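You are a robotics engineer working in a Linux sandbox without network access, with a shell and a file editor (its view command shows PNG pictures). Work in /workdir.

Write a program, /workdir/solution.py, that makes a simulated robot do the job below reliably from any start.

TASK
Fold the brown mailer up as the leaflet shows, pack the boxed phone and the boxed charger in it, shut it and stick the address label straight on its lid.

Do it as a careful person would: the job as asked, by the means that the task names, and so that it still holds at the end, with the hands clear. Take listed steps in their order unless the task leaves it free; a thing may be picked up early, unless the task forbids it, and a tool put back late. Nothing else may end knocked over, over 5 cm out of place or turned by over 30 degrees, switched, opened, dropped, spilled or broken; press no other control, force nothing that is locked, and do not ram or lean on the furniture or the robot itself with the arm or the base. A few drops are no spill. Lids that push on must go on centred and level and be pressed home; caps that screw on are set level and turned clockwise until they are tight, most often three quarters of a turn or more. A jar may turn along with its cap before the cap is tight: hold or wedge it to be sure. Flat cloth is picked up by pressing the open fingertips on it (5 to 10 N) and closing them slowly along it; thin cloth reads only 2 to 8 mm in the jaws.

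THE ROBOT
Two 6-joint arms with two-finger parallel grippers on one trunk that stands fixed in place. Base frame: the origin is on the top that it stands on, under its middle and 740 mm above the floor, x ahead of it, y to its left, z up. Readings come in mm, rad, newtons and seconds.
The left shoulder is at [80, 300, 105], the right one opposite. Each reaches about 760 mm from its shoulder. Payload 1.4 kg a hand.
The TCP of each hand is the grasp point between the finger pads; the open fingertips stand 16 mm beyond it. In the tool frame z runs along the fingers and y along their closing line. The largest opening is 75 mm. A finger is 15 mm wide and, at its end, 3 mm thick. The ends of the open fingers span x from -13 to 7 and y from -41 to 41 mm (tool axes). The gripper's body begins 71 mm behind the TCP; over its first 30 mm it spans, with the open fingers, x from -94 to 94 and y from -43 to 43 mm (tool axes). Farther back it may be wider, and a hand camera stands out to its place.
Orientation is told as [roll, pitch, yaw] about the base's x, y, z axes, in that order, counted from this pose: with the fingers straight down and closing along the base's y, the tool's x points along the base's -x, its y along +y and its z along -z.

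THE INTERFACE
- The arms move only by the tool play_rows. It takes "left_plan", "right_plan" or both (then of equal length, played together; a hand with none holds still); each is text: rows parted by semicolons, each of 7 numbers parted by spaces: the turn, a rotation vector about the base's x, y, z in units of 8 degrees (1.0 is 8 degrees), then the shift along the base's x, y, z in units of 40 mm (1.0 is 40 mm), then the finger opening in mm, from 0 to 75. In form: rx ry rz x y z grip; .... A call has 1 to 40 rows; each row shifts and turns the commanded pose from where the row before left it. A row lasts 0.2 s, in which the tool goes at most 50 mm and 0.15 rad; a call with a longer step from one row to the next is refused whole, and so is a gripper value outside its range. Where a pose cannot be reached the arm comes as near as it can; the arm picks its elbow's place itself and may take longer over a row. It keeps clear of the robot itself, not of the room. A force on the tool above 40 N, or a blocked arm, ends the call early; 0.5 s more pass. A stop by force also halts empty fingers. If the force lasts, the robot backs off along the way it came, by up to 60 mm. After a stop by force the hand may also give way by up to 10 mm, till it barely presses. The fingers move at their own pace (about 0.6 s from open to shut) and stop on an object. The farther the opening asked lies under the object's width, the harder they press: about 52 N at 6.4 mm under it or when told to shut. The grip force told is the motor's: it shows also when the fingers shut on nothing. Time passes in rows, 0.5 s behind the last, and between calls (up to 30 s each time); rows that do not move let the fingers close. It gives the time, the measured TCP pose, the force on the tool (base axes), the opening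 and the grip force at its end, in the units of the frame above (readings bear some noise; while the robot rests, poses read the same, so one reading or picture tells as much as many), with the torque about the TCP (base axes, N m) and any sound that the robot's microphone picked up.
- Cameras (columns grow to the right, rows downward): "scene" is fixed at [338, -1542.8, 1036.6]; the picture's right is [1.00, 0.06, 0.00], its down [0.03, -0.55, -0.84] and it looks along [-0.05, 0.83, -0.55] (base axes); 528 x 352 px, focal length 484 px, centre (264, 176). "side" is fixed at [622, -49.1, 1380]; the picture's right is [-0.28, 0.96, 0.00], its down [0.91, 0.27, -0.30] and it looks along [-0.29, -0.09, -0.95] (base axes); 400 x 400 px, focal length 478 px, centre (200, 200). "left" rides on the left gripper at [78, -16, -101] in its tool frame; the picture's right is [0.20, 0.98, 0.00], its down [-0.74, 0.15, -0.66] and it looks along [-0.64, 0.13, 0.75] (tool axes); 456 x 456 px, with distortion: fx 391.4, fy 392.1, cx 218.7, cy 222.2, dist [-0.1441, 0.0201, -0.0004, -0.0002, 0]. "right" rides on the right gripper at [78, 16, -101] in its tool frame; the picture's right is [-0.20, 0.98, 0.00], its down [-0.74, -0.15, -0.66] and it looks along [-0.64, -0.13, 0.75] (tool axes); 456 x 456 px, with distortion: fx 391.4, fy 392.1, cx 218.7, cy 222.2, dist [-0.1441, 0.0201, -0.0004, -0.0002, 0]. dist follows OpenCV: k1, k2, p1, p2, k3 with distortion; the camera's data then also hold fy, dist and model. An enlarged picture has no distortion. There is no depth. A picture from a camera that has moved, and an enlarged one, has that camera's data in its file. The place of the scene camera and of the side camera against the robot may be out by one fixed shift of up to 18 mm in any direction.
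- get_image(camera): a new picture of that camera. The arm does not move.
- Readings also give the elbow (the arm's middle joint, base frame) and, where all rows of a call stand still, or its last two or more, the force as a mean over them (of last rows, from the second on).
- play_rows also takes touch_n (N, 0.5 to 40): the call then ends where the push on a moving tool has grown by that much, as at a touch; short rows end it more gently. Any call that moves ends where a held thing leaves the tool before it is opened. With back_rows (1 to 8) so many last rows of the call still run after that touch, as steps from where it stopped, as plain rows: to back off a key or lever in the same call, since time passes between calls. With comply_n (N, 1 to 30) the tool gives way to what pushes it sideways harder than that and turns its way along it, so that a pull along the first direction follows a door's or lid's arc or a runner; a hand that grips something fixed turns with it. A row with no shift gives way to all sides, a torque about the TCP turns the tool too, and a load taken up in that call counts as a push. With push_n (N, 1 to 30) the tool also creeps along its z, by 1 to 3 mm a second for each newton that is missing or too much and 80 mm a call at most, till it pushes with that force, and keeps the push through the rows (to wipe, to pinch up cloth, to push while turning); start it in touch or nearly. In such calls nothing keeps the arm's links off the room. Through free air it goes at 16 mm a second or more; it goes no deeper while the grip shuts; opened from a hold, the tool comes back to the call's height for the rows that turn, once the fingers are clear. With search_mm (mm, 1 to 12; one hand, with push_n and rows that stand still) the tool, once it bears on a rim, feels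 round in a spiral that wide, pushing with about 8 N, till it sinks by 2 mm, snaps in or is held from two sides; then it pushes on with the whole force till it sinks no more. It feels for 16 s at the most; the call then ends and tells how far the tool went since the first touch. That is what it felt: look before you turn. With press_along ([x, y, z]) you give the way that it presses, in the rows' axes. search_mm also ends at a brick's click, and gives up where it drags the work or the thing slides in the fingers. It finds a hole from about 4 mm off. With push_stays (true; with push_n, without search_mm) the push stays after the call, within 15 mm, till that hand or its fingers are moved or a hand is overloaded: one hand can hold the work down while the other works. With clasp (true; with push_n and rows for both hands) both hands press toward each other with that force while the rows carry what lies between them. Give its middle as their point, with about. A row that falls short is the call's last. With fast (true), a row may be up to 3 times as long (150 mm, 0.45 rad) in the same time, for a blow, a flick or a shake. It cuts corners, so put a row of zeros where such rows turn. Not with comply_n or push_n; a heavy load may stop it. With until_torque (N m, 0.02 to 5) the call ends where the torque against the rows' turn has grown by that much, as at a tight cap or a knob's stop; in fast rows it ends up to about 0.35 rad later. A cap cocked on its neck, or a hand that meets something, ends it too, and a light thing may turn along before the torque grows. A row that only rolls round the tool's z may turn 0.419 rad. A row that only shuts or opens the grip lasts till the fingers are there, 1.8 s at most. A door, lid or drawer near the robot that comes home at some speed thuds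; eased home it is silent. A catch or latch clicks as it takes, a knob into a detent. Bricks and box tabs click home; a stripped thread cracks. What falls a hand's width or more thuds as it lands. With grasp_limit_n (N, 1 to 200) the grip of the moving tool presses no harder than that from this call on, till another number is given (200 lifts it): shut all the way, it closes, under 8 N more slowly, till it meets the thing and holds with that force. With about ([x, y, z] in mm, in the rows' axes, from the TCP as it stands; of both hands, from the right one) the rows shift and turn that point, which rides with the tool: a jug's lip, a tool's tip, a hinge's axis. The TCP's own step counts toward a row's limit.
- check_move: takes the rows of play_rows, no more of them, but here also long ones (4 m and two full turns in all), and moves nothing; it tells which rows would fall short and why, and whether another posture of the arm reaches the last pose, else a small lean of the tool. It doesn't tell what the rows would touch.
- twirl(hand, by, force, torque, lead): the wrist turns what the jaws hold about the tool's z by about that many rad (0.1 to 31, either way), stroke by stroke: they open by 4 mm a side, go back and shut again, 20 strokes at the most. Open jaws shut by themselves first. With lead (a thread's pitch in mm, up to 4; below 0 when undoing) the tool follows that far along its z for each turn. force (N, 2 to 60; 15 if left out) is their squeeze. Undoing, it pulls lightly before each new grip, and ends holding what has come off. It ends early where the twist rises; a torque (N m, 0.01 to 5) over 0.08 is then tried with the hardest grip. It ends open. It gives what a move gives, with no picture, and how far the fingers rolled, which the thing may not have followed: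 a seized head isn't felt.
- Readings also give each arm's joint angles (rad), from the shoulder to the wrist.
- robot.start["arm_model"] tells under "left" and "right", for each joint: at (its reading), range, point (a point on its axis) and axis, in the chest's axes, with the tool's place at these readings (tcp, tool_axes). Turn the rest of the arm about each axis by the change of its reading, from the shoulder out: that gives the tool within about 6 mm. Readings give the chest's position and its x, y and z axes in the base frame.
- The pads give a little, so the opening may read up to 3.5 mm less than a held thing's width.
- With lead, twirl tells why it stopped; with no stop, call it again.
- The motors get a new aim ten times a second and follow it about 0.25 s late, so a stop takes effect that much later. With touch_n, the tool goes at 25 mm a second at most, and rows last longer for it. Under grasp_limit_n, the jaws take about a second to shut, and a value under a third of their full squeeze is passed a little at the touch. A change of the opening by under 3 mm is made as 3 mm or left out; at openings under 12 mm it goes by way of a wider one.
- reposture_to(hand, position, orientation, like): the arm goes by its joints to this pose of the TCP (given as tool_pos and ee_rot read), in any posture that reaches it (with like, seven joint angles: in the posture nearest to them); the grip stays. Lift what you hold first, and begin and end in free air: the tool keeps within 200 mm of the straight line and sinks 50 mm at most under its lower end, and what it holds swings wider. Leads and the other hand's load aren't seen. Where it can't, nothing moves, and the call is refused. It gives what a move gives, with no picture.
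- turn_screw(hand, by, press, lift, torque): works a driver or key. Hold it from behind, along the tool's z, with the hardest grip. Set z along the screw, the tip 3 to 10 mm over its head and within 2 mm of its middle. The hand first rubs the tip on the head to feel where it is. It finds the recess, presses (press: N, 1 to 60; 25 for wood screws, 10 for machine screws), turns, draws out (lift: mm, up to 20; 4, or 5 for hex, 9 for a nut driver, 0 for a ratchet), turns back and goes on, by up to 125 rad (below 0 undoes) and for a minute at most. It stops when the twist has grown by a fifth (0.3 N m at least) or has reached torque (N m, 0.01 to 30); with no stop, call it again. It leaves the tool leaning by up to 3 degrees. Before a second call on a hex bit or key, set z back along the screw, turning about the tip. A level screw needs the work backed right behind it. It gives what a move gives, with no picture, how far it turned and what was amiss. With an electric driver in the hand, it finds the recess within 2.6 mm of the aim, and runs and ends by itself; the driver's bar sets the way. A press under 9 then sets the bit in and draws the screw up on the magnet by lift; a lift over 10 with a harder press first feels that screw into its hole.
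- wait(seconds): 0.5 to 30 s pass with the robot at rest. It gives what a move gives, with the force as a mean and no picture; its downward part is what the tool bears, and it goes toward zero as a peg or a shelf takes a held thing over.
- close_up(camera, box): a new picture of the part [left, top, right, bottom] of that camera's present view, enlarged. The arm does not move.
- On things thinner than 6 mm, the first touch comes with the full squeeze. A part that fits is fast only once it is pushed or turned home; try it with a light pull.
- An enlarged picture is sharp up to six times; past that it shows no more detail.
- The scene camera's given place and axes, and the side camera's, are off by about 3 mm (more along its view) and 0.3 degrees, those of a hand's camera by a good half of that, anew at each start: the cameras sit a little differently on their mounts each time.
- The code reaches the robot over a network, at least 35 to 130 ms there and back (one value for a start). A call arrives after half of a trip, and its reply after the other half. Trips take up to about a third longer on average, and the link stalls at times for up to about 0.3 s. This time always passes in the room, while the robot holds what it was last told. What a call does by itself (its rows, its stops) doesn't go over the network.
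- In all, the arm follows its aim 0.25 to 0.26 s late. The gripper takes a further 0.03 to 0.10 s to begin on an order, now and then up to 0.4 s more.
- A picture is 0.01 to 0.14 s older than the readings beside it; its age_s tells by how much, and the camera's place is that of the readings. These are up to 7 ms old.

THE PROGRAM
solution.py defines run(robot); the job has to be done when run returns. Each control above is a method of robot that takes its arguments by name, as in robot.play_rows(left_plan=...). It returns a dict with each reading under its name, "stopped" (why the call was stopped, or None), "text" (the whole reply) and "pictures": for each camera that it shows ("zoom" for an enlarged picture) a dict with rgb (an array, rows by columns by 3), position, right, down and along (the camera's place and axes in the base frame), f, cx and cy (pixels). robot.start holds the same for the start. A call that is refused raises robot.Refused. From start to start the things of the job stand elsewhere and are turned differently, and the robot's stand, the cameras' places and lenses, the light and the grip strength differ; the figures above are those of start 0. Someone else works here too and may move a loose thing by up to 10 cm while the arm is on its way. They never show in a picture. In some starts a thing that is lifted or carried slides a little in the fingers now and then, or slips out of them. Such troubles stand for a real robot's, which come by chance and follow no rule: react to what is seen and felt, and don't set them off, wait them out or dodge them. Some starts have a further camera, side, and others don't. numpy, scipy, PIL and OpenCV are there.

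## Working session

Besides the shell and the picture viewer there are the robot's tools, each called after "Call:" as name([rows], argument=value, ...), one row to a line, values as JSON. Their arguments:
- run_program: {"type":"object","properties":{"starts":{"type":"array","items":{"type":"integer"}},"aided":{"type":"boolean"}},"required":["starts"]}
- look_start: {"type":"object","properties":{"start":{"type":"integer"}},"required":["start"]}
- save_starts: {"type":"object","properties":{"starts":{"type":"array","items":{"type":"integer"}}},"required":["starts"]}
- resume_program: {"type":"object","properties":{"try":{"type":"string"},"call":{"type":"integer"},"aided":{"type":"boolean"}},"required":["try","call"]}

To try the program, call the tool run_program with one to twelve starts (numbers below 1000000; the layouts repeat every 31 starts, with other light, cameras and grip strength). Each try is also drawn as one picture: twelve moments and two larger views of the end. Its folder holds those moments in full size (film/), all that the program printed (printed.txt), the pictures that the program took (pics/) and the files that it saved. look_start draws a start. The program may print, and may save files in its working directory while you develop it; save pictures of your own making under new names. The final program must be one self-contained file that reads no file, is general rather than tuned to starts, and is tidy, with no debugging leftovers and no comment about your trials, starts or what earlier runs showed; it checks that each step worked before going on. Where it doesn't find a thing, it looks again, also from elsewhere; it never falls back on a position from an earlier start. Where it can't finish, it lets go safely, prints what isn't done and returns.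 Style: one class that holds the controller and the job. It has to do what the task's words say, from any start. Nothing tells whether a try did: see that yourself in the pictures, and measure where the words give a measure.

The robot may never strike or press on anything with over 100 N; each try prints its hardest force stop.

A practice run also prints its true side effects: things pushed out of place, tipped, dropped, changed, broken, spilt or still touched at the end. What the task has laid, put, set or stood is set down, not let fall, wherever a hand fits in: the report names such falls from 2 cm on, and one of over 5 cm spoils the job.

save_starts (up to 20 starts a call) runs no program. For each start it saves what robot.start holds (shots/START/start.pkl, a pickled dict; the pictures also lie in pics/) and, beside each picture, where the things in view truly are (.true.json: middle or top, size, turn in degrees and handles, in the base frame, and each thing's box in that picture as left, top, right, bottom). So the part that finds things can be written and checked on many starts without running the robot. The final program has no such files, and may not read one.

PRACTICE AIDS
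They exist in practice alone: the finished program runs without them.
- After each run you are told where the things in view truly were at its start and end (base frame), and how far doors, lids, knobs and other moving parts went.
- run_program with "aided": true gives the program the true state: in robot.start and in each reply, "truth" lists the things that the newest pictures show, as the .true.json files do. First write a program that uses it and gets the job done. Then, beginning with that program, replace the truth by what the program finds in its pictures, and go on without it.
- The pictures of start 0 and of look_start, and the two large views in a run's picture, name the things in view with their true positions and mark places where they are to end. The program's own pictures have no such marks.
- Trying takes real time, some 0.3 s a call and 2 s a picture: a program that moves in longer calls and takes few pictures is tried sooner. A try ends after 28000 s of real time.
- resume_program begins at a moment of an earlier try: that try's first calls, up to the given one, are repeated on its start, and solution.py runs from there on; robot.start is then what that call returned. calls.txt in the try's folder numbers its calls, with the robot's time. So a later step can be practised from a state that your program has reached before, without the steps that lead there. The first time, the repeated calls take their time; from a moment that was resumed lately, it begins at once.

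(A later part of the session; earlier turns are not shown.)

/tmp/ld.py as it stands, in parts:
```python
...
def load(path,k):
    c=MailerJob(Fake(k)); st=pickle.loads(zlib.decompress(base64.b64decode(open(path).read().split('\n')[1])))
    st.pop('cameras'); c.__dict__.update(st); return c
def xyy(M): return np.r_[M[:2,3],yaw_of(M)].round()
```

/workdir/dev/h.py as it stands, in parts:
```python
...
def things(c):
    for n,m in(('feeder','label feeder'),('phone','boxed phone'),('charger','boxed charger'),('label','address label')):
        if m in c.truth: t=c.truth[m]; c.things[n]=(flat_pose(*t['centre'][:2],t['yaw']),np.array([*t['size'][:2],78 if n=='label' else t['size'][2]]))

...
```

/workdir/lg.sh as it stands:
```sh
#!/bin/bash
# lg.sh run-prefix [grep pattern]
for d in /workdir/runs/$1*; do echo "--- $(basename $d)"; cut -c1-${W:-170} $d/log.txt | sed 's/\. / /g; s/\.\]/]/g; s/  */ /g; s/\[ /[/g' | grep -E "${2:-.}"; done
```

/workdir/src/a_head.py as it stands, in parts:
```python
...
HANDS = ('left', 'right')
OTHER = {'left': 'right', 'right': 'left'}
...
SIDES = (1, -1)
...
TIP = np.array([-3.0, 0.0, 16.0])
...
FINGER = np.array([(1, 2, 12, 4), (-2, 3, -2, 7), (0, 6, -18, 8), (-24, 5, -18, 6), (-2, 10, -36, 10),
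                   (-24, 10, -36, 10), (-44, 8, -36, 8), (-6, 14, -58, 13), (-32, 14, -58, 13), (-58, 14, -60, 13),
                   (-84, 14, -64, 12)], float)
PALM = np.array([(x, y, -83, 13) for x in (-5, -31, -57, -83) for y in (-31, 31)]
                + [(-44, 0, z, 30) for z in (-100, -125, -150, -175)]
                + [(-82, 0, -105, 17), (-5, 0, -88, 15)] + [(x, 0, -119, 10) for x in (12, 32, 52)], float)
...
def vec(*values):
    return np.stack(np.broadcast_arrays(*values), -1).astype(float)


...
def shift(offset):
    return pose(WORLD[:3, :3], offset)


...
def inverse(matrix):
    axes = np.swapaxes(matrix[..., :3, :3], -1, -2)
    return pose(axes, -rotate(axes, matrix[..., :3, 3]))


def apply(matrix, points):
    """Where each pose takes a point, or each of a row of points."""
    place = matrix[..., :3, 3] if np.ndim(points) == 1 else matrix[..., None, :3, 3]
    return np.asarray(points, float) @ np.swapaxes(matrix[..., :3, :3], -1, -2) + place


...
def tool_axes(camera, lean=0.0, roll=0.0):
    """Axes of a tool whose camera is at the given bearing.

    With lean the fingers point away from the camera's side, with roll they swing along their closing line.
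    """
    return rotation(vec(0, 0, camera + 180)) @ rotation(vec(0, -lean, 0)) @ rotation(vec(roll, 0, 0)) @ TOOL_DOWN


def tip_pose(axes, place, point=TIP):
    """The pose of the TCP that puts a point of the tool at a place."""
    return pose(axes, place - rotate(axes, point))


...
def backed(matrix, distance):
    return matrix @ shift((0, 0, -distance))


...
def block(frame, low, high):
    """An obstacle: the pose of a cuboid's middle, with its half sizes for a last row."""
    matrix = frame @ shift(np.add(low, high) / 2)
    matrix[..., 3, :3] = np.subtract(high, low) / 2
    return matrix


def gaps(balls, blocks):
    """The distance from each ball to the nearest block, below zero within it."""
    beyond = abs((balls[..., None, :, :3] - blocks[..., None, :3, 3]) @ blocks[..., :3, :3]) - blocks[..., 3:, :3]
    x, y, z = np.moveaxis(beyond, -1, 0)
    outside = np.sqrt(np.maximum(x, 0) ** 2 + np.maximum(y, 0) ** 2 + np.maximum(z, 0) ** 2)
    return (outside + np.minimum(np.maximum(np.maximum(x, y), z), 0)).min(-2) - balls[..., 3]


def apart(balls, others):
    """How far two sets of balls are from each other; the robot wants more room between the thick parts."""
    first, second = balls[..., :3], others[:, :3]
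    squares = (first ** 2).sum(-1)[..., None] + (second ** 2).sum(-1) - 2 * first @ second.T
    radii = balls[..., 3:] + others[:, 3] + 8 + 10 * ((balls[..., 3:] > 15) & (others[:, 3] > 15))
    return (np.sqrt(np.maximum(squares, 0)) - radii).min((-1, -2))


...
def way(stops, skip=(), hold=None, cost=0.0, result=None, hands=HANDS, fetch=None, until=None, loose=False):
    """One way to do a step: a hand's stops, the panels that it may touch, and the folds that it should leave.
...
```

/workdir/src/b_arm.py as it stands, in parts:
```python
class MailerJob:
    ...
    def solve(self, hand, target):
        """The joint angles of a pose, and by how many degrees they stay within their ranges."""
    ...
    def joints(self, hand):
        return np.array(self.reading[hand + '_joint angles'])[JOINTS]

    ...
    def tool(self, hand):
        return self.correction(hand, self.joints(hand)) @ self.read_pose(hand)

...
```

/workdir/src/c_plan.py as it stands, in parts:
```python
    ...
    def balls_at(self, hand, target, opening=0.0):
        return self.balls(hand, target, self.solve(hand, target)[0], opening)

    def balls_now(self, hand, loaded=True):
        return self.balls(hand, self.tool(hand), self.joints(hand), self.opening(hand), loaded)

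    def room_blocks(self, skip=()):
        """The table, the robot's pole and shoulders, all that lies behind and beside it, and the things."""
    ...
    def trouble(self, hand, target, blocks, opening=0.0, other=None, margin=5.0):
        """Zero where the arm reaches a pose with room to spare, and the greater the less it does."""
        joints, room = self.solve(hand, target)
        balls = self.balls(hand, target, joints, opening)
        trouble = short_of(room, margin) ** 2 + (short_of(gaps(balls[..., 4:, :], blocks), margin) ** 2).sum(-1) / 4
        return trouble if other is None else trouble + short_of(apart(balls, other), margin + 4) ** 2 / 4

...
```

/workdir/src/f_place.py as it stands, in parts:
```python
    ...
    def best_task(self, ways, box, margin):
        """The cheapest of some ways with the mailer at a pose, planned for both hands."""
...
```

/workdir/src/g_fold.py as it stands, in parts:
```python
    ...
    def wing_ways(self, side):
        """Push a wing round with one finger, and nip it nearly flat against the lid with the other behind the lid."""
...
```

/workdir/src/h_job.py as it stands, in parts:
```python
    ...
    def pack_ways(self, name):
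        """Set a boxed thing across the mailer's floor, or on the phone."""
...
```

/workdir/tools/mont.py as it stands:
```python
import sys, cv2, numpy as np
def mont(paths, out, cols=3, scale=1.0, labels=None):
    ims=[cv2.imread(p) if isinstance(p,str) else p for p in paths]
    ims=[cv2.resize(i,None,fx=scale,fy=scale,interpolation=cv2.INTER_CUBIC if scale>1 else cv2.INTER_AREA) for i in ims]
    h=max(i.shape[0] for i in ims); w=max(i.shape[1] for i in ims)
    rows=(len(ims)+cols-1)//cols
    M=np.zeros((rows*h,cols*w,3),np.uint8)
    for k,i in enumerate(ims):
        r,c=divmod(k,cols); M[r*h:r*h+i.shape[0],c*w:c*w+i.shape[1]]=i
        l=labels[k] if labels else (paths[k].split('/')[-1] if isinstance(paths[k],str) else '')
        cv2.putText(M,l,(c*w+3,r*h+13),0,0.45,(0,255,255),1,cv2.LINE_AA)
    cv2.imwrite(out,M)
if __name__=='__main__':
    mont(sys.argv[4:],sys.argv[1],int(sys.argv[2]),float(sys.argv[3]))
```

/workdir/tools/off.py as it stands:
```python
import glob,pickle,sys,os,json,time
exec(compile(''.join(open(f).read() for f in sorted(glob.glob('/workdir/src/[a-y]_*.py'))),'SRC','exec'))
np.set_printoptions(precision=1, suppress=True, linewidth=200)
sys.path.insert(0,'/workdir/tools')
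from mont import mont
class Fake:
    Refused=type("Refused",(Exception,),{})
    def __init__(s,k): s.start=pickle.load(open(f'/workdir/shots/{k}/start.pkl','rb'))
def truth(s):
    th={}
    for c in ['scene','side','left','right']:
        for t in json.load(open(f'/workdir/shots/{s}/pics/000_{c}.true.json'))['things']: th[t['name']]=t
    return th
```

```bash
cd /workdir; sed -n 470,480p runs/115_start376/calls.txt | cut -c1-400; cat /tmp/t6.py; cat /tmp/ld.py; cat tools/pk.py | head -40
```

```text
470 1159.5 s wait
471 1161.9 s play_rows
472 1162.8 s play_rows
473 1169.9 s play_rows
474 1170.0 s get_image
475 1170.1 s close_up
476 1170.3 s close_up
477 1172.8 s play_rows
478 1174.6 s play_rows
479 1182.5 s play_rows
480 1183.3 s play_rows
exec(open('/tmp/ld.py').read())
c=load('runs/114_start314/mark_15.txt',4)
print([c.arms[h].foot for h in HANDS], xyy(c.things['charger']))
W=list(c.pack_ways('charger'))
for w in W:
    h=w.hands[0]; t=c.best_task([w],c.box,5); G=c.things['charger']@w.fetch.grasp
    B=c.balls_at(h,G,65); blocks=np.array(c.room_blocks(['charger']))
    print(h,round(w.cost,1),round(t.cost,1),'z',G[:3,2].round(2).tolist(),'x',G[:3,0].round(2).tolist(),'gaps',[round(gaps(B[4:],b[None]).min()) for b in blocks[1:5]], 'room',round(float(c.solve(h,G)[1])), B[4:][gaps(B[4:],blocks[4:5]).argmin()].round())
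exec(open('/workdir/tools/off.py').read())
import pickle, zlib, base64
def load(path,k):
    c=MailerJob(Fake(k)); st=pickle.loads(zlib.decompress(base64.b64decode(open(path).read().split('\n')[1])))
    st.pop('cameras'); c.__dict__.update(st); return c
def xyy(M): return np.r_[M[:2,3],yaw_of(M)].round()
# pk.py RUN n1 n2 ... : montage of the recorded views at these calls
import sys,pickle,glob,cv2
sys.path.insert(0,'/workdir/tools'); from mont import mont
d=glob.glob('/workdir/runs/'+sys.argv[1]+'*')[0]; R=pickle.load(open(d+'/rec.pkl','rb')); ims=[];L=[]
for n in sys.argv[2:]:
    r=min(R,key=lambda r:abs(r['n']-int(n))); ims.append(cv2.imdecode(r['pic']['rgb'],1)); L.append(f"{r['n']} {r['cam']}")
ims=[cv2.resize(i,None,fx=400/i.shape[0],fy=400/i.shape[0],interpolation=cv2.INTER_AREA) for i in ims]
mont(ims,'/workdir/view/a.png',min(4,len(ims)),1.0,L)
```

View /workdir/runs/115_start376/film.png

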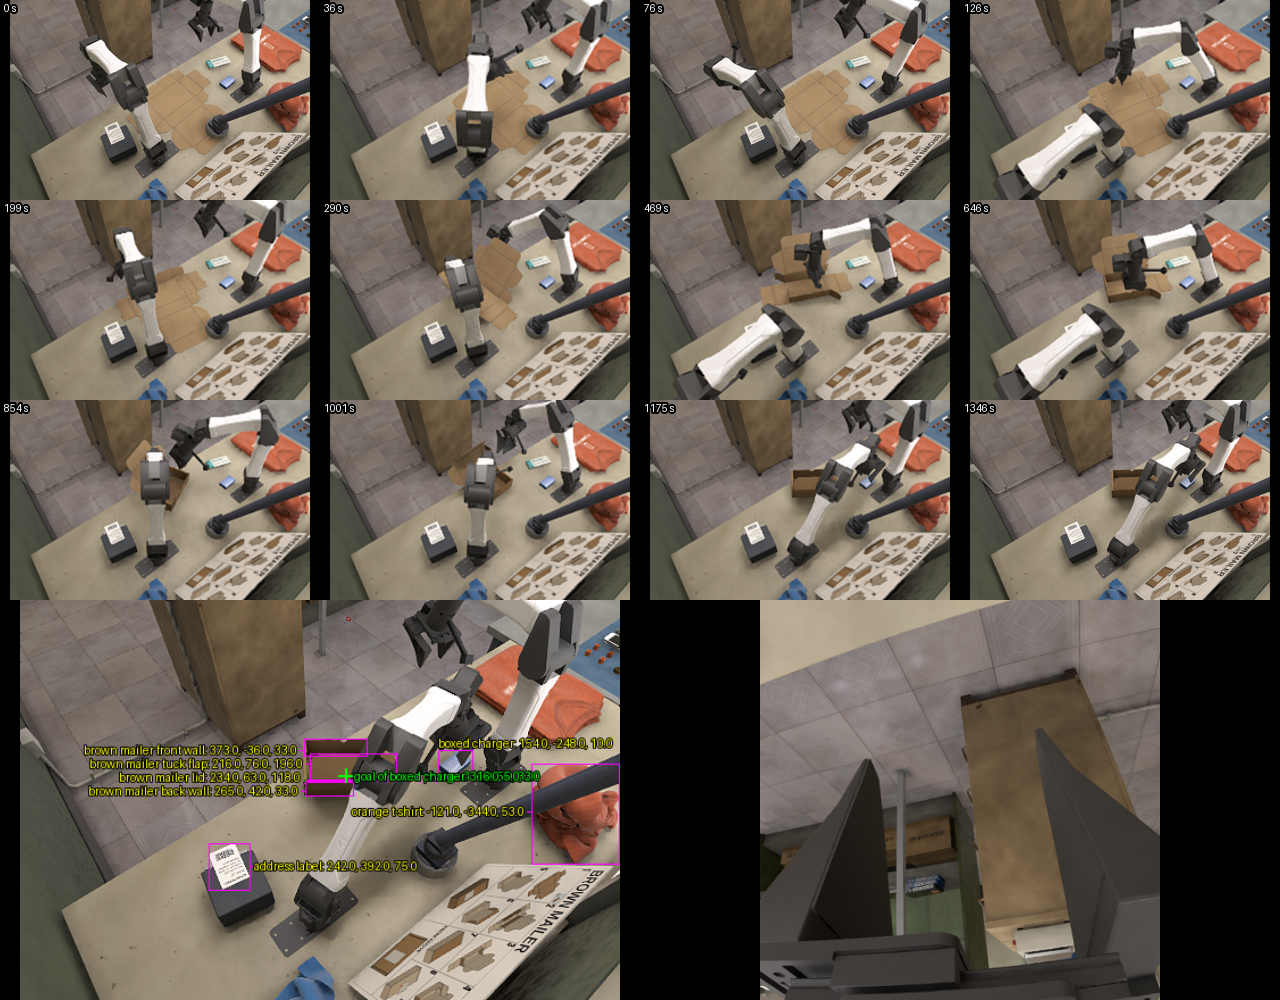

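```bash
cd /workdir; cat tools/off.py | head -60; cat > /tmp/t8.py <<'E'
exec(open('/tmp/ld.py').read())
c=load('runs/115_start376/mark_15.txt',4)
R=pickle.load(open('runs/115_start376/rec.pkl','rb'))
print([c.arms[h].foot for h in HANDS], xyy(c.things['charger']))
for r in R:
    if 474<=r['n']<=500 and r['cam']=='left':
        c.reading=dict(c.reading,**r['r']); print(r['n'],c.joints('left').round(2).tolist(),c.joints('right').round(2).tolist(), c.tool('left')[:3,3].round(), c.tool('right')[:3,3].round())
O=c.balls_now('right')
W=list(c.pack_ways('charger'))
for w in W:
    h=w.hands[0]; t=c.best_task([w],c.box,5); G=c.things['charger']@w.fetch.grasp
    B=c.balls_at(h,G,65); blocks=np.array(c.room_blocks(['charger']))
    print(h,round(w.cost,1),round(t.cost,1),'p',G[:3,3].round(),'z',G[:3,2].round(2).tolist(),'x',G[:3,0].round(2).tolist(),'gaps',[round(gaps(B[4:],b[None]).min()) for b in blocks[1:5]], 'room',round(float(c.solve(h,G)[1])), B[4:][gaps(B[4:],blocks[4:5]).argmin()].round(), 'apart',round(float(apart(B,O))))
E
python3 /tmp/t8.py; python3 tools/pk.py 115_start376 474 475 476
```

```text
import glob,pickle,sys,os,json,time
exec(compile(''.join(open(f).read() for f in sorted(glob.glob('/workdir/src/[a-y]_*.py'))),'SRC','exec'))
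np.set_printoptions(precision=1, suppress=True, linewidth=200)
sys.path.insert(0,'/workdir/tools')
from mont import mont
class Fake:
    Refused=type("Refused",(Exception,),{})
    def __init__(s,k): s.start=pickle.load(open(f'/workdir/shots/{k}/start.pkl','rb'))
def truth(s):
    th={}
    for c in ['scene','side','left','right']:
        for t in json.load(open(f'/workdir/shots/{s}/pics/000_{c}.true.json'))['things']: th[t['name']]=t
    return th
[array([ 59.9, 299.8,   0. ]), array([  59.9, -300.2,    0. ])] [ 155. -249.  -86.]
474 [1.31, 0.75, 1.05, 0.84, 1.31, -0.22] [-0.09, 0.07, 1.51, 1.26, 1.56, -0.02] [ 162. -216.   64.] [ 370. -328.  183.]
485 [1.31, 0.74, 1.06, 0.84, 1.3, -0.23] [-0.09, 0.07, 1.51, 1.26, 1.56, -0.02] [ 161. -215.   66.] [ 370. -327.  184.]
495 [1.31, 0.75, 1.05, 0.85, 1.31, -0.22] [-0.09, 0.07, 1.51, 1.26, 1.56, -0.02] [ 163. -214.   65.] [ 370. -327.  184.]
left 4.4 4.4 p [ 157. -229.   17.] z [-0.14, -0.5, -0.85] x [-0.06, 0.86, -0.5] gaps [31, 109, 43, 4] room 32 [ 123. -248.  104.   13.] apart 31
left 4.4 5.4 p [ 157. -229.   17.] z [-0.14, -0.5, -0.85] x [-0.06, 0.86, -0.5] gaps [31, 109, 43, 4] room 32 [ 123. -248.  104.   13.] apart 31
left 5.1 5.1 p [ 157. -227.   15.] z [-0.13, -0.64, -0.75] x [-0.06, 0.76, -0.64] gaps [36, 106, 42, 5] room 62 [ 123. -248.  124.   12.] apart 51
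left 5.1 79.7 p [ 157. -227.   15.] z [-0.13, -0.64, -0.75] x [-0.06, 0.76, -0.64] gaps [36, 106, 42, 5] room 62 [ 123. -248.  124.   12.] apart 51
```

View /workdir/view/a.png

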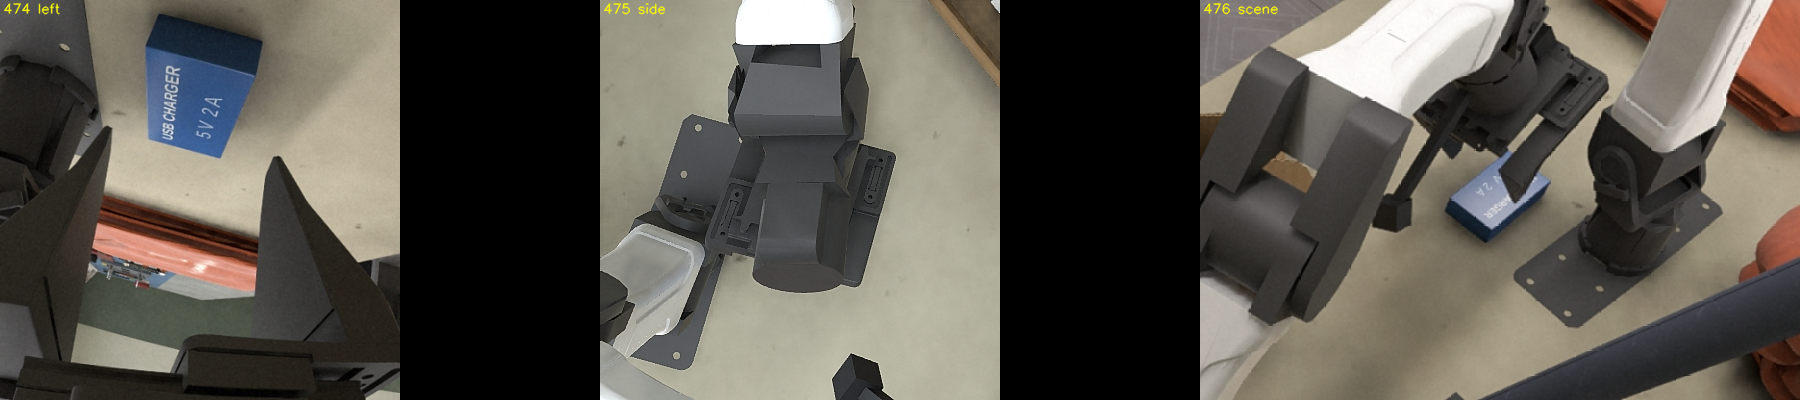

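```bash
cd /workdir; grep -m3 "would meet" runs/114_start314/log.txt | cut -c1-200; cat > /tmp/t8.py <<'E'
exec(open('/tmp/ld.py').read())
c=load('runs/115_start376/mark_15.txt',4)
T=c.things['charger']; foot=c.arms['right'].foot
up=np.array([block(shift(foot),(-20,-40,70),(55,40,140))])
def show(tag,G):
    B=c.balls_at('left',G,65); g=gaps(B[4:],up); print(tag,'gap',g.min().round(1),B[4:][g.argmin()].round(),'room',c.solve('left',G)[1].round())
w=list(c.pack_ways('charger'))[0]; G=T@w.fetch.grasp
for b in (25,19,12,0): show(f'back {b}',backed(G,b))
for lean in (0,20,30,40):
  for tw in (-24,-16,16,24):
    for roll in (0,10,-10):
      for along in (0,-20):
        for end in SIDES:
          g=tip_pose(tool_axes(90-90*end+tw,lean,roll),vec(along*end,0,5)); G=T@g
          B=c.balls_at('left',G,65); gg=gaps(B[4:],up).min(); r=c.solve('left',G)[1]
          if gg>22 and r>4: print(lean,tw,roll,along,end,'gap',gg.round(),'room',r.round(),'trouble',c.trouble('left',G,np.array(c.room_blocks(['charger'])),65,margin=4).round(1))
E
python3 /tmp/t8.py
```

```text
   >> #470 1058s left hand out of reach: row 6 (row 6: the arm would meet the other arm; short by 7.0 mm and 0.0 rad)
   >> #478 1068s left hand out of reach: row 8 (row 8: the arm would meet the other arm; short by 6.0 mm and 0.0 rad)
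   >> #486 1077s left hand out of reach: row 8 (row 8: the arm would meet the other arm; short by 4.0 mm and 0.0 rad)
back 25 gap 2.2 [ 128. -256.  142.   12.] room 35.0
back 19 gap 0.6 [ 127. -259.  137.   12.] room 34.0
back 12 gap -0.4 [ 126. -262.  131.   12.] room 34.0
back 0 gap -2.1 [ 125. -268.  121.   12.] room 32.0
```

```bash
cd /workdir; cat > /tmp/t8.py <<'E'
exec(open('/tmp/ld.py').read())
c=load('runs/115_start376/mark_15.txt',4)
T=c.things['charger']; foot=c.arms['right'].foot
up=np.array([block(shift(foot),(-20,-40,70),(55,40,140))])
out=[]
for lean in (-40,-30,-20,-10,0,10,20,30,40,50):
  for tw in (-24,-16,0,16,24):
    for roll in (0,10,-10):
      for along in (10,0,-20):
        for end in SIDES:
          g=tip_pose(tool_axes(90-90*end+tw,lean,roll),vec(along*end,0,5)); G=T@g
          B=c.balls_at('left',G,65); gg=gaps(B[4:],up).min(); r=c.solve('left',G)[1]
          if r>3: out.append((round(gg),lean,tw,roll,along,end,'room',round(r),'trouble',round(c.trouble('left',G,np.array(c.room_blocks(['charger'])),65,margin=4),1),B[4:][gaps(B[4:],up).argmin()].round().tolist()))
for o in sorted(out,reverse=True)[:30]: print(*o)
print(xyy(T), c.things['charger'][:3,:3].round(2))
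E
python3 /tmp/t8.py
```

```text
35 50 -24 -10 10 -1 room 51 trouble 0.0 [130.0, -215.0, 123.0, 12.0]
33 50 -24 0 10 -1 room 62 trouble 0.1 [114.0, -215.0, 118.0, 12.0]
31 50 -16 -10 10 -1 room 57 trouble 0.0 [126.0, -219.0, 123.0, 12.0]
31 50 -24 10 10 -1 room 69 trouble 3.3 [99.0, -217.0, 113.0, 12.0]
27 50 -16 0 10 -1 room 69 trouble 0.1 [111.0, -221.0, 118.0, 12.0]
26 50 -24 -10 0 -1 room 51 trouble 0.0 [130.0, -225.0, 123.0, 12.0]
23 50 -16 10 10 -1 room 69 trouble 3.3 [97.0, -225.0, 113.0, 12.0]
23 50 -24 0 0 -1 room 62 trouble 0.1 [115.0, -225.0, 118.0, 12.0]
22 50 0 -10 10 -1 room 70 trouble 0.0 [122.0, -227.0, 123.0, 12.0]
22 50 -16 -10 0 -1 room 57 trouble 0.0 [127.0, -229.0, 123.0, 12.0]
21 50 -24 10 0 -1 room 72 trouble 3.3 [100.0, -227.0, 113.0, 12.0]
17 50 -16 0 0 -1 room 69 trouble 0.1 [112.0, -231.0, 118.0, 12.0]
15 50 0 0 10 -1 room 69 trouble 0.1 [108.0, -234.0, 118.0, 12.0]
15 40 -24 -10 10 -1 room 36 trouble 0.0 [123.0, -235.0, 124.0, 12.0]
14 40 -24 0 10 -1 room 55 trouble 0.0 [107.0, -234.0, 118.0, 12.0]
13 50 -16 10 0 -1 room 71 trouble 3.3 [97.0, -235.0, 113.0, 12.0]
13 40 -24 10 10 -1 room 69 trouble 0.0 [93.0, -235.0, 111.0, 12.0]
12 50 16 -10 10 -1 room 69 trouble 0.0 [120.0, -237.0, 123.0, 12.0]
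12 50 0 -10 0 -1 room 71 trouble 0.0 [123.0, -237.0, 123.0, 12.0]
11 50 -24 -10 -20 -1 room 42 trouble 0.0 [132.0, -245.0, 123.0, 12.0]
10 40 -16 -10 10 -1 room 47 trouble 0.0 [122.0, -239.0, 124.0, 12.0]
8 40 -16 0 10 -1 room 61 trouble 2.5 [107.0, -240.0, 118.0, 12.0]
7 50 24 -10 10 -1 room 69 trouble 0.0 [120.0, -242.0, 123.0, 12.0]
6 50 0 10 10 -1 room 69 trouble 8.6 [95.0, -242.0, 113.0, 12.0]
6 50 -16 -10 -20 -1 room 54 trouble 0.0 [129.0, -249.0, 123.0, 12.0]
6 40 -24 -10 0 -1 room 30 trouble 0.0 [123.0, -245.0, 124.0, 12.0]
5 50 0 0 0 -1 room 72 trouble 10.2 [108.0, -244.0, 118.0, 12.0]
5 40 -16 10 10 -1 room 70 trouble 9.9 [93.0, -243.0, 111.0, 12.0]
5 40 -24 0 0 -1 room 49 trouble 10.3 [108.0, -244.0, 118.0, 12.0]
3 50 -24 0 -20 -1 room 61 trouble 3.2 [116.0, -245.0, 118.0, 12.0]
[ 155. -249.  -86.] [[ 0.1  1.   0. ]
 [-1.   0.1  0. ]
 [ 0.   0.   1. ]]
```

```bash
cd /workdir; W=210 ./lg.sh 115_start394 | sed -n 1,75p; W=200 ./lg.sh 115_start392 | grep -A14 "pack the phone"; W=200 ./lg.sh 115_start375 | sed -n '1,30p;/pack the phone/,$p'
```

```text
--- 115_start394
 calib 12 18
 T#43 69s survey [265 -153 -16] 
 edge 414 wall 485 phone [0.1 -1.1 -0.1] charger [-1.1 -2.3 -0.9] label [-0.5 -0.5 -0.7]
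== 1 raise the front wall #44 85s
#44 85s carry r[40 0 8] to [310 -183 -16]
 T#57 117s [298 -176 -17] 
#57 117s do r cost 5.0/1.3 hold [-20 100 7] z [0.1 -0.2 -1 ]
 T#74 153s [295 -177 -18] front=62
== 2 raise the back wall #75 157s
#75 157s carry r[84 -55 36] to [340 -207 -98]
 T#86 177s [336 -213 -98] 
#86 177s do l cost 1.7/0.8 hold [33 0 7] z [-0.2 0 -1 ]
 T#102 224s [336 -210 -97] back=50
== 3 crease the back wall #103 227s
#103 227s do l cost 0.7/0.0 hold [33 -0 7] z [-0.2 -0 -1 ]
 >> #117 249s the right forearm leant on something, up to 4 N
 T#127 273s [335 -210 -97] back=90 lid=-23 be+=-38 be-=-38
== 4 crease the front wall #128 277s
#128 277s do r cost 3.3/0.0 hold [-14 -55 7] z [0.2 0.4 -0.9]
 T#146 322s [336 -208 -97] front=96 fe+=-44 fe-=-44
== 5 fold a front ear in #147 327s
#147 327s carry r[63 -55 36] to [336 -149 -157]
 T#157 347s [338 -149 -157] front=91
#157 347s do r cost 0.7/0.0 hold [10 -40 7] z [-0.1 0.2 -1 ]
 T#175 398s [338 -149 -157] front=83 flap=-1(+6) fe+=95
== 6 fold a back ear in #176 403s
#176 403s do r cost 0.7/0.0 hold [10 -40 7] z [-0.1 0.2 -1 ]
 >> #190 446s left hand out of reach: row 12 (row 12: joint 4 at its end (1 is at the shoulder); short by 26.0 mm and 0.052 rad)
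 T#195 453s [338 -149 -157] back=82 be+=86
== 7 roll a side wall in #196 457s
#196 457s do r cost 1.1/0.0 hold [10 -40 7] z [-0.1 0.2 -1 ]
 >> #214 503s stopped in row 2 (right hand): the held thing left the tool
 >> #225 522s stopped in row 5 (right hand): the held thing left the tool
 >> #234 531s heard: click, click
 T#242 544s [338 -151 -158] front=91 back=88 fe+=90 be+=90 o+=90 r+=82 i+=98
== 8 fold a front ear in #243 548s
#243 548s carry r[66 55 36] to [323 -62 152]
 T#253 573s [323 -61 153] 
#253 573s do l cost 0.7/0.0 hold [30 55 7] z [0 0 -1]
 T#272 620s [323 -64 152] fe-=101
== 9 fold a back ear in #273 623s
#273 623s do l cost 0.7/0.0 hold [30 55 7] z [0 0 -1]
 >> #280 637s left hand out of reach: row 14 (row 14: the arm can't take that pose from this posture; short by 10.0 mm and 0.035 rad)
 >> #281 638s left hand out of reach: row 1 (row 1: the arm can't take that pose from this posture; short by 5.0 mm and 0.017 rad) | stopped in row 1 (left hand): the arm was blocked
 >> #282 640s stopped in row 1 (left hand): the arm was blocked
 SETBACK #282 640s RuntimeError('the left arm was stopped on its way') attempt:1923>follow:2117>follow:1460>travel:705
 >> #284 646s stopped in row 14 (left hand): the arm was blocked
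 T#289 651s [322 -64 152] 
#289 651s do l cost 0.7/0.0 hold [30 55 7] z [0 0 -1]
 >> #297 668s left hand out of reach: row 1 (row 1: the arm can't take that pose from this posture; short by 8.0 mm and 0.017 rad) | stopped in row 1 (left hand): the arm was blocked
 T#306 697s [321 -64 152] be-=89
== 10 roll a side wall in #307 701s
#307 701s do l cost 1.3/0.0 hold [10 40 7] z [-0.2 -0.2 -0.9]
 >> #324 744s stopped in row 2 (left hand): the held thing left the tool
 >> #329 752s stopped in row 1 (left hand): the held thing left the tool
 >> #338 769s stopped in row 5 (left hand): the held thing left the tool
 >> #347 778s heard: click, click
 T#354 789s [322 -61 152] fe-=90 o-=90 r-=81 i-=99
== 11 fold the flap #355 792s
#355 792s carry r[66 55 36] to [306 -61 -178]
 T#366 816s [304 -61 -178] 
#366 816s do l cost 0.3/0.0 hold [30 62 7] z [0 0 -1]
 T#383 869s [306 -63 -180] lid=-29 flap=71
== 12 fold a wing #384 873s
#384 873s do r cost 1.8/0.0 hold [-25 10 7] z [-0.2 0.1 -1 ]
 >> #397 905s right hand out of reach: row 8 (row 8: the arm would meet the other arm; short by 6.0 mm and 0.017 rad)
 T#403 923s [308 -63 -179] lid=-26 w+=62
#403 923s do r cost 2.1/0.0 hold [-25 10 7] z [-0.2 0.1 -1 ]
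 >> #412 951s right hand out of reach: row 12 (row 12: the arm would meet the other arm; short by 6.0 mm and 0.017 rad)
 T#419 968s [309 -63 -179] 
#419 968s do r cost 2.2/0.0 hold [-25 10 7] z [-0.2 0.1 -1 ]
 >> #427 997s right hand out of reach: row 12 (row 12: the arm would meet the other arm; short by 5.0 mm and 0.017 rad)
 T#433 1011s [309 -63 -179] 
#433 1011s do r cost 2.6/0.0 hold [-25 10 7] z [-0.2 0.1 -1 ]
== 14 pack the phone #455 1059s
#455 1059s carry r[66 -55 36] to [323 -106 -41]
 T#465 1108s [324 -103 -40] 
 at #469 1114s True [25.2 10.2 -0.1 moved [-13.2 33.3 -0.1]
 SETBACK #469 1114s RuntimeError('the phone was moved') attempt:1923>pack:1798>pick_up:1777>come_near:1749>require:327
 T#473 1120s [324 -103 -40] 
 at #478 1127s True [3.1 0.6 1 moved [-11.1 21.3 1.2]
 SETBACK #478 1127s RuntimeError('the phone was moved') attempt:1923>pack:1798>pick_up:1777>come_near:1749>require:327
 T#482 1132s [324 -103 -40] 
 at #487 1139s True [1.7 1.1 1 
#491 1147s do r cost 0.0/0.0
 T#501 1166s [324 -103 -40] 
== 15 pack the charger #502 1169s
 at #507 1175s True [1.8 -2.1 1.7
#511 1183s do r cost 0.0/0.0
--- 115_start375
 seek label #44 73s
 -> True #48 87s phone [-3.2 2.8 0.6] charger [-5.2 3.7 -0.2] label [0.2 2.7 -1.1]
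 T#48 87s survey [270 -182 27] 
 edge 423 wall 439 phone [-3.2 2.8 0.6] charger [-5.2 3.7 -0.2] label [0.2 2.7 -1.1]
== 1 raise the front wall #49 90s
#49 90s carry r[40 0 8] to [330 -182 27]
 T#62 126s q0.77 [314 -184 26] 
#62 126s do l cost 2.1/0.8 hold [-45 -22 7] z [0.2 0.1 -1 ]
 T#79 168s [314 -184 26] front=61
== 2 raise the back wall #80 171s
#80 171s carry r[85 55 36] to [329 -94 106]
 T#99 206s q0.74,0.75 [326 -91 106] 
#99 206s do r cost 2.6/1.5 hold [33 0 7] z [-0.2 0 -1 ]
 >> #107 225s right hand out of reach: row 3 (row 3: the arm would meet the other arm; short by 3.0 mm and 0.035 rad)
 SETBACK #109 231s RuntimeError('the right arm was stopped on its way') attempt:1923>follow:2117>follow:1460>travel:705
 T#115 242s [326 -91 106] 
#115 242s do r cost 2.6/1.5 hold [33 -0 7] z [-0.2 -0 -1 ]
 >> #126 283s the left forearm leant on something, up to 11 N
 T#137 315s q0.53,0.80 [333 -92 111] back=50
== 3 crease the back wall #138 319s
#138 319s do r cost 1.1/0.0 hold [33 0 7] z [-0.2 -0 -1 ]
 T#163 376s [333 -92 112] back=89 lid=-36 be+=-44 be-=-44
== 4 crease the front wall #164 379s
#164 379s do l cost 0.0/0.0 hold [-22 -25 7] z [0 0 -1]
 T#187 430s [334 -102 111] front=95 flap=-0(-20) fe+=-40 w+=0(-8) fe-=-40 w-=0(+48)
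== 5 fold a front ear in #188 439s
#188 439s carry r[64 55 36] to [320 18 151]
 T#200 466s [322 13 151] front=90 flap=-0(-9) w+=0(-5)
#200 466s do l cost 0.6/0.0 hold [30 40 7] z [0 0 -1]
== 14 pack the phone #533 1297s
#533 1297s carry r[66 55 36] to [335 -58 -138]
 T#545 1337s [335 -59 -139] err [-0 3 0] w-=97(-5)
#545 1337s carry r[66 -55 36] to [335 -118 -48]
 T#557 1364s [338 -117 -49] err [-1 2 0] 
 at #561 1371s True [-1.8 3.6 0 
#565 1378s do r cost 0.7/0.7
 T#576 1399s [338 -117 -49] err [-1 2 0] 
== 15 pack the charger #577 1402s
 at #581 1409s True [-1 0.8 0.9 moved [-2.2 4.6 1.2]
 SETBACK #586 1417s RuntimeError('the charger slipped from the fingers') attempt:1923>pack:1798>pick_up:1784>move:2101>move:543>take:2023>take:487
 T#590 1426s [339 -115 -51] err [-1 2 0] 
 seek charger #590 1426s
 -> True #591 1426s label [0.2 2.7 -1.1] charger [-4.1 3.3 0.7]
 at #595 1434s True [-1.5 1.2 0.8
#600 1442s do r cost 0.0/0.0
 T#612 1467s [339 -115 -51] err [-2 3 0] 
== 16 shut the lid #613 1470s
#613 1470s do r cost 2.7/1.2 hold [-70 0 36] z [0.6 0 -0.8]
 T#623 1506s [339 -115 -51] lid=50
#623 1506s do r cost 2.0/0.0 hold [-70 0 36] z [0.6 -0 -0.8]
 T#648 1555s [336 -110 -51] lid=92 flap=88 w-=97(+10)
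== 17 stick the label on #649 1558s
 at #653 1568s False 
#659 1579s do r cost 0.5/0.0 hold [-18 28 70] z [0.2 -0.1 -1 ]
 in hand #665 1589s ['left'] 0.33 [10.9 8.9 7.1]
 in hand #667 1593s ['left'] 0.33 [10.9 8.9 7.1]
 T#682 1621s [335 -111 -52] w-=97(+10)
 label [-1 14.2 -2.2] [-1.1 14.8 64 ] -1.0 2
== 18 press the label down #683 1624s
#683 1624s do r cost 0.0/0.0
 T#692 1649s [335 -111 -52] lid=91(-35) w-=97(+10)
 label [-1 14.2 -2.2] [-1.1 14.8 64 ] -1.0 2
== 19 shut the lid #693 1652s
#693 1652s do r cost 2.0/0.0 hold [-70 0 36] z [0.6 0 -0.8]
 T#714 1691s [334 -111 -52] w-=97(+14)
 label [-0.8 14.1 -1.9] [-1.9 15.4 64 ] -1.0 2
end #714 1691s real 2173 cpu 180
```

```bash
cd /workdir; W=210 ./lg.sh 115_start394 | sed -n 75,90p; cat > /tmp/t9.py <<'E'
exec(open('/tmp/ld.py').read())
c=load('runs/115_start394/mark_09.txt',22)
R=pickle.load(open('runs/115_start394/rec.pkl','rb'))
print(c.arms['left'].range.round(2).tolist(), {k:np.round(v,1).tolist() for k,v in c.errors.items() if k[0]=='left'})
for r in R:
    if (185<=r['n']<=200 or 268<=r['n']<=310) and r['cam']=='side':
        c.reading=dict(c.reading,**r['r']); print(r['n'],c.joints('left').round(2).tolist(),c.joints('right').round(2).tolist(), c.tool('left')[:3,3].round(), c.tool('right')[:3,3].round())
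print({k:xyy(v) for k,v in c.things.items()}, c.wall)
E
python3 /tmp/t9.py; sed -n 274,298p runs/115_start394/calls.txt | tr '\n' ';'; python3 tools/pk.py 115_start375 689 690 691 692; cp view/a.png view/b.png; python3 tools/pk.py 115_start394 271 272 288 289
```

```text
#433 1011s do r cost 2.6/0.0 hold [-25 10 7] z [-0.2 0.1 -1 ]
 >> #441 1041s right hand out of reach: row 13 (row 13: the arm would meet the other arm; short by 7.0 mm and 0.017 rad)
 T#448 1057s [310 -63 -179] 
#448 1057s do r cost 2.5/0.0 hold [-25 10 7] z [-0.2 0.1 -1 ]
 T#465 1106s [311 -63 -179] w+=98(-5)
== 13 fold a wing #466 1110s
#466 1110s do l cost 1.4/0.0 hold [-10 -30 7] z [-0.2 -0.2 -0.9]
 T#488 1156s [316 -66 178] w+=98(-5) w-=95
== 14 pack the phone #489 1160s
#489 1160s carry r[66 25 36] to [330 -7 28]
 T#500 1218s [332 -8 28] 
 at #504 1228s True [1 -0.5 0.3
#508 1236s do r cost 0.2/0.2
 T#518 1258s [332 -8 28] 
== 15 pack the charger #519 1260s
 at #523 1264s True [1.4 0.6 -0.6
[[-2.58, -1.54, 0.03, -1.54, 0.03, -2.06], [3.02, 2.06, 3.05, 1.54, 3.11, 2.06]] {('left', 'joints'): [0.0, 0.1, -0.4, -6.8, 1.1, 1.1], ('left', 'base'): [0.1, -0.0, -0.0, -0.3, -0.2, -0.2], ('left', 'hand camera'): [0.2, -0.0, -0.0, -0.2, 0.1, 0.2]}
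194 [0.14, -0.15, 1.42, 1.2, 1.53, -0.05] [-0.36, 0.03, 1.53, 1.22, 1.58, -0.02] [362. 247. 300.] [ 354. -408.  184.]
199 [0.92, 0.56, 1.3, 1.14, 1.6, 1.82] [-0.36, 0.03, 1.53, 1.22, 1.58, -0.02] [ 296. -108.   81.] [ 354. -407.  184.]
271 [0.14, -0.16, 1.43, 1.19, 1.53, -0.04] [0.18, -0.26, 1.46, 1.1, 1.59, 0.01] [362. 247. 300.] [ 363. -248.  299.]
275 [0.14, -0.16, 1.43, 1.19, 1.53, -0.04] [0.71, 0.17, 1.78, 1.13, 1.58, 0.66] [362. 247. 300.] [268. -98.  85.]
288 [0.14, -0.15, 1.42, 1.2, 1.52, -0.04] [0.19, -0.26, 1.46, 1.1, 1.59, 0.01] [363. 247. 297.] [ 363. -246.  299.]
291 [0.14, -0.15, 1.42, 1.2, 1.52, -0.04] [0.71, 0.16, 1.79, 1.13, 1.58, 0.68] [363. 247. 297.] [265. -98.  83.]
305 [0.14, -0.15, 1.43, 1.19, 1.52, -0.04] [0.19, -0.25, 1.45, 1.11, 1.6, 0.01] [363. 246. 300.] [ 364. -247.  300.]
309 [0.14, -0.15, 1.42, 1.19, 1.52, -0.04] [0.71, -0.18, 2.16, 0.8, 1.67, 1.16] [364. 246. 300.] [ 266. -103.   79.]
{'phone': array([ 280., -603., -102.]), 'charger': array([ 151., -497.,  -34.]), 'label': array([179., 130.,  11.]), 'feeder': array([142., 123.,  11.])} 484.7857525311924
274 625.8 s play_rows;275 625.9 s close_up;276 628.0 s play_rows;277 629.8 s play_rows;278 631.6 s play_rows;279 633.4 s play_rows;280 636.9 s play_rows;281 638.4 s play_rows;282 640.0 s play_rows;283 641.6 s play_rows;284 645.9 s play_rows;285 647.2 s play_rows;286 648.5 s play_rows;287 650.7 s play_rows;288 650.8 s close_up;289 650.9 s close_up;290 655.5 s play_rows;291 655.6 s close_up;292 657.4 s play_rows;293 659.2 s play_rows;294 661.0 s play_rows;295 662.8 s play_rows;296 666.3 s play_rows;297 667.6 s play_rows;298 674.3 s play_rows;
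```

View /workdir/view/b.png

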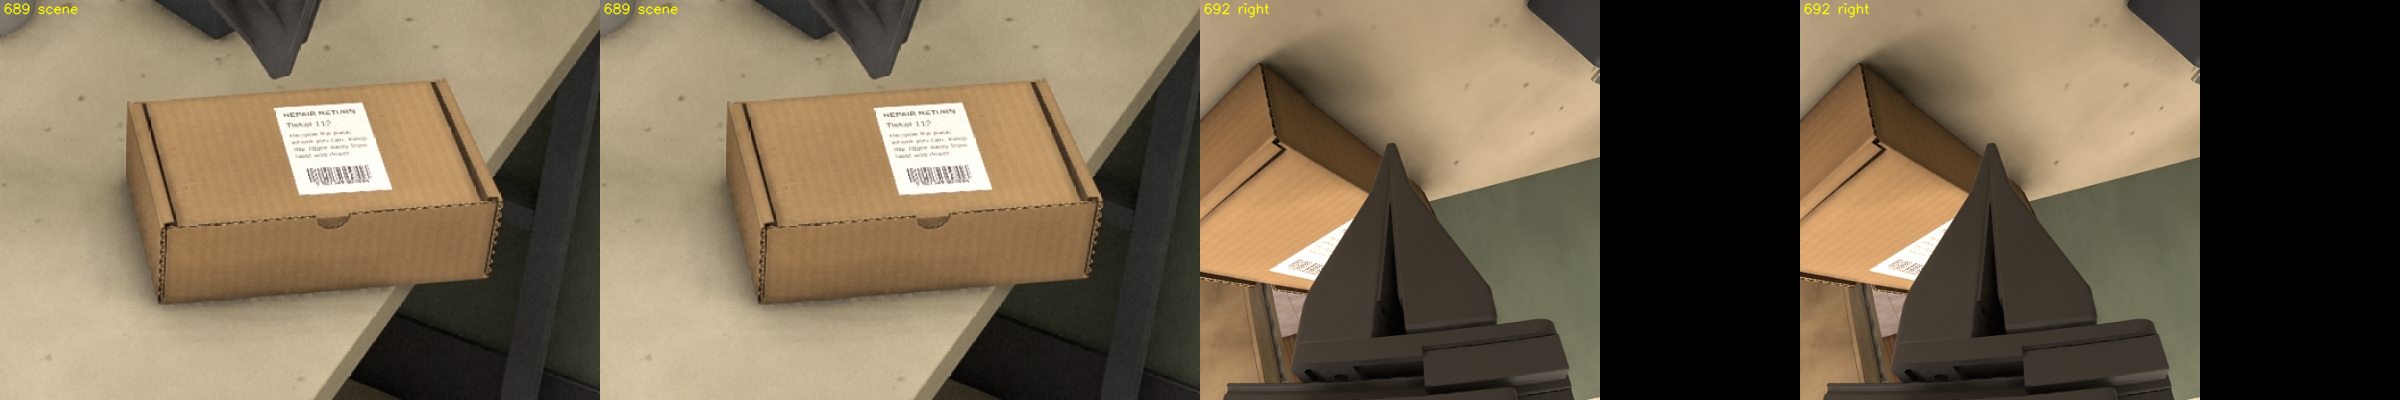

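View /workdir/runs/115_start394/film.png

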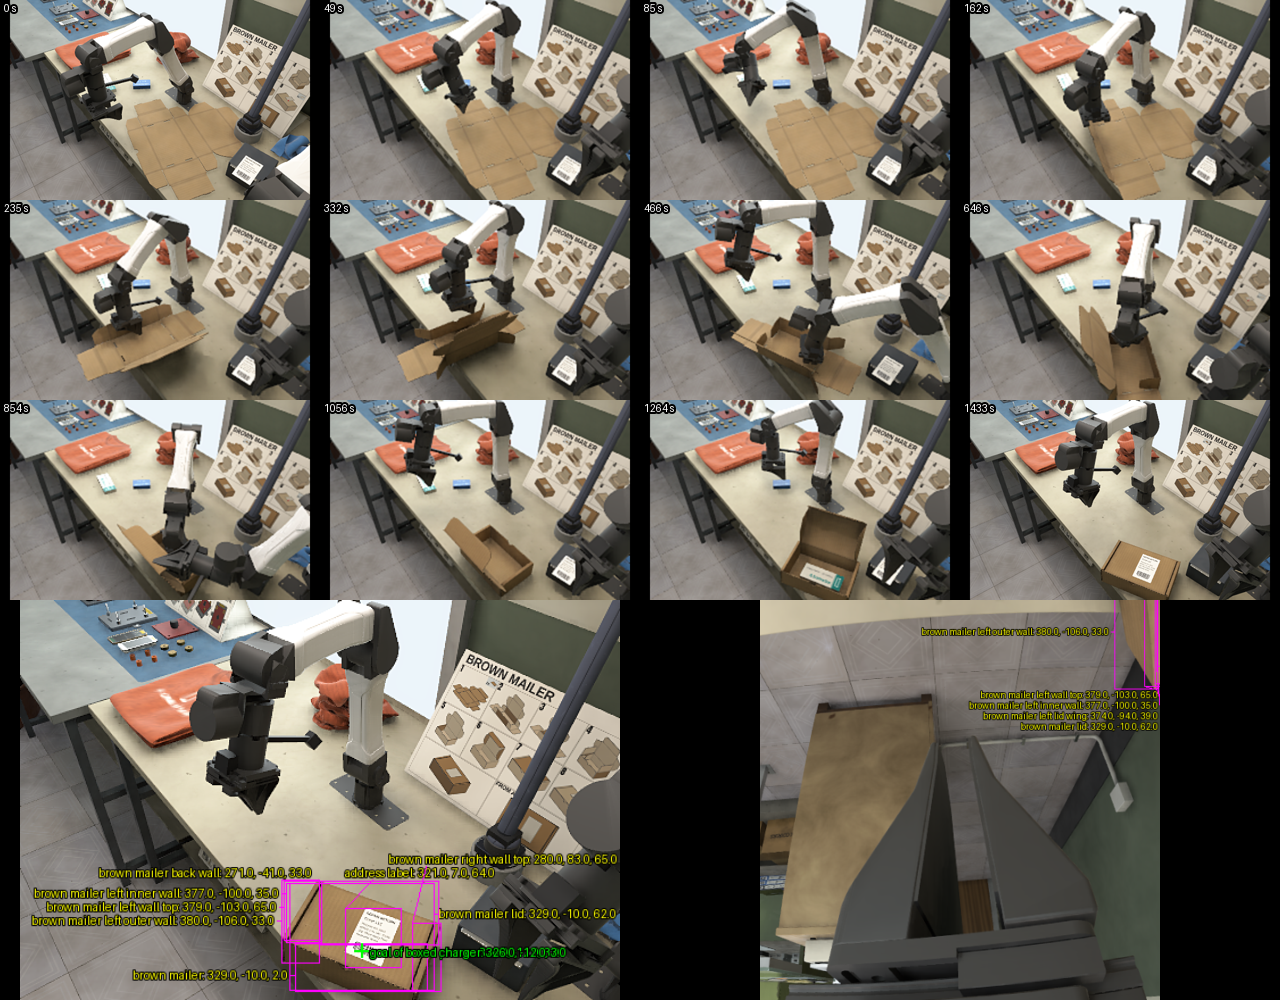

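```bash
cd /workdir; cat > /tmp/t10.py <<'E'
exec(open('/tmp/ld.py').read())
c=load('runs/115_start394/mark_12.txt',22)
R=pickle.load(open('runs/115_start394/rec.pkl','rb'))
for n in (384,404,420,434,449):
    r=[r for r in R if r['n']>=n][0]
    c.box,c.folds=r['box'],r['folds']; c.reading=dict(c.reading,**r['r'])
    t=c.best_task(list(c.wing_ways(1)),c.box,5); H=c.balls_at(OTHER[t.hand],t.hold)
    print(n,r['n'],t.hand,round(t.cost,1),apply(inverse(c.box)@t.hold,TIP).round(),(inverse(c.box)@t.hold)[:3,0].round(2))
    out=[]
    for P,at in zip(t.poses,t.way.stops):
        B=c.balls_at(t.hand,P,at.opening); D=cdist(B[:,:3],H[:,:3])-B[:,3:]-H[:,3]; i,j=np.unravel_index(D.argmin(),D.shape)
        out.append(f'{apart(B,H):.0f}/{D.min():.0f}({i},{j})')
    print('   ',*out)
print(len(FINGER)*2,len(PALM))
E
python3 /tmp/t10.py; grep -h "meet the other" runs/1{09,14,15}_*/log.txt | wc -l; for d in runs/1{09,14,15}_*; do awk -v d=$(basename $d) '/^==/{s=$0} /meet the other/{c[s]++} END{for(k in c) print d, c[k], k}' $d/log.txt; done
```

```text
384 387 right 1.8 [-25.  10.   7.] [-0.5 -0.9  0. ]
    127/135(1,29) 101/109(1,29) 65/73(1,29) 49/57(1,29) 43/51(1,29) 35/43(5,50) 39/47(9,50) 61/69(1,23) 39/47(9,50) 41/49(5,50) 57/65(1,29) 80/88(1,50)
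404 406 right 2.1 [-25.  10.   7.] [-0.5 -0.9  0. ]
    75/83(0,29) 29/37(10,50) 33/41(10,50) 54/62(0,25) 33/41(10,50) 35/43(10,50) 50/58(0,29) 76/84(0,29)
420 421 right 2.2 [-25.  10.   7.] [-0.5 -0.9  0. ]
    76/84(0,29) 31/39(10,50) 35/43(10,50) 55/63(0,25) 35/43(10,50) 37/45(10,50) 51/59(0,29) 77/85(0,29)
434 435 right 2.6 [-25.  10.   7.] [-0.5 -0.9  0. ]
    76/84(0,29) 32/40(10,50) 36/44(10,50) 55/63(0,23) 36/44(10,50) 38/46(10,50) 52/60(0,29) 77/85(0,29)
449 451 right 2.5 [-25.  10.   7.] [-0.5 -0.9  0. ]
    76/84(0,29) 33/41(10,50) 37/45(8,50) 56/64(0,23) 37/45(8,50) 39/47(10,50) 52/60(0,29) 77/85(0,29)
22 17
33
109_start231 4 == 16 shut the lid #460 1088s
109_start233 3 == 9 fold a back ear in #401 948s
109_start242 1 == 9 fold a back ear in #275 621s
109_start243 2 == 17 stick the label on #542 1154s
114_start310 1 == 12 fold a wing #379 866s
114_start314 7 == 15 pack the charger #463 1047s
114_start318 2 == 5 fold a front ear in #179 437s
115_start375 1 == 2 raise the back wall #80 171s
115_start376 8 == 15 pack the charger #470 1160s
115_start394 4 == 12 fold a wing #384 873s
```

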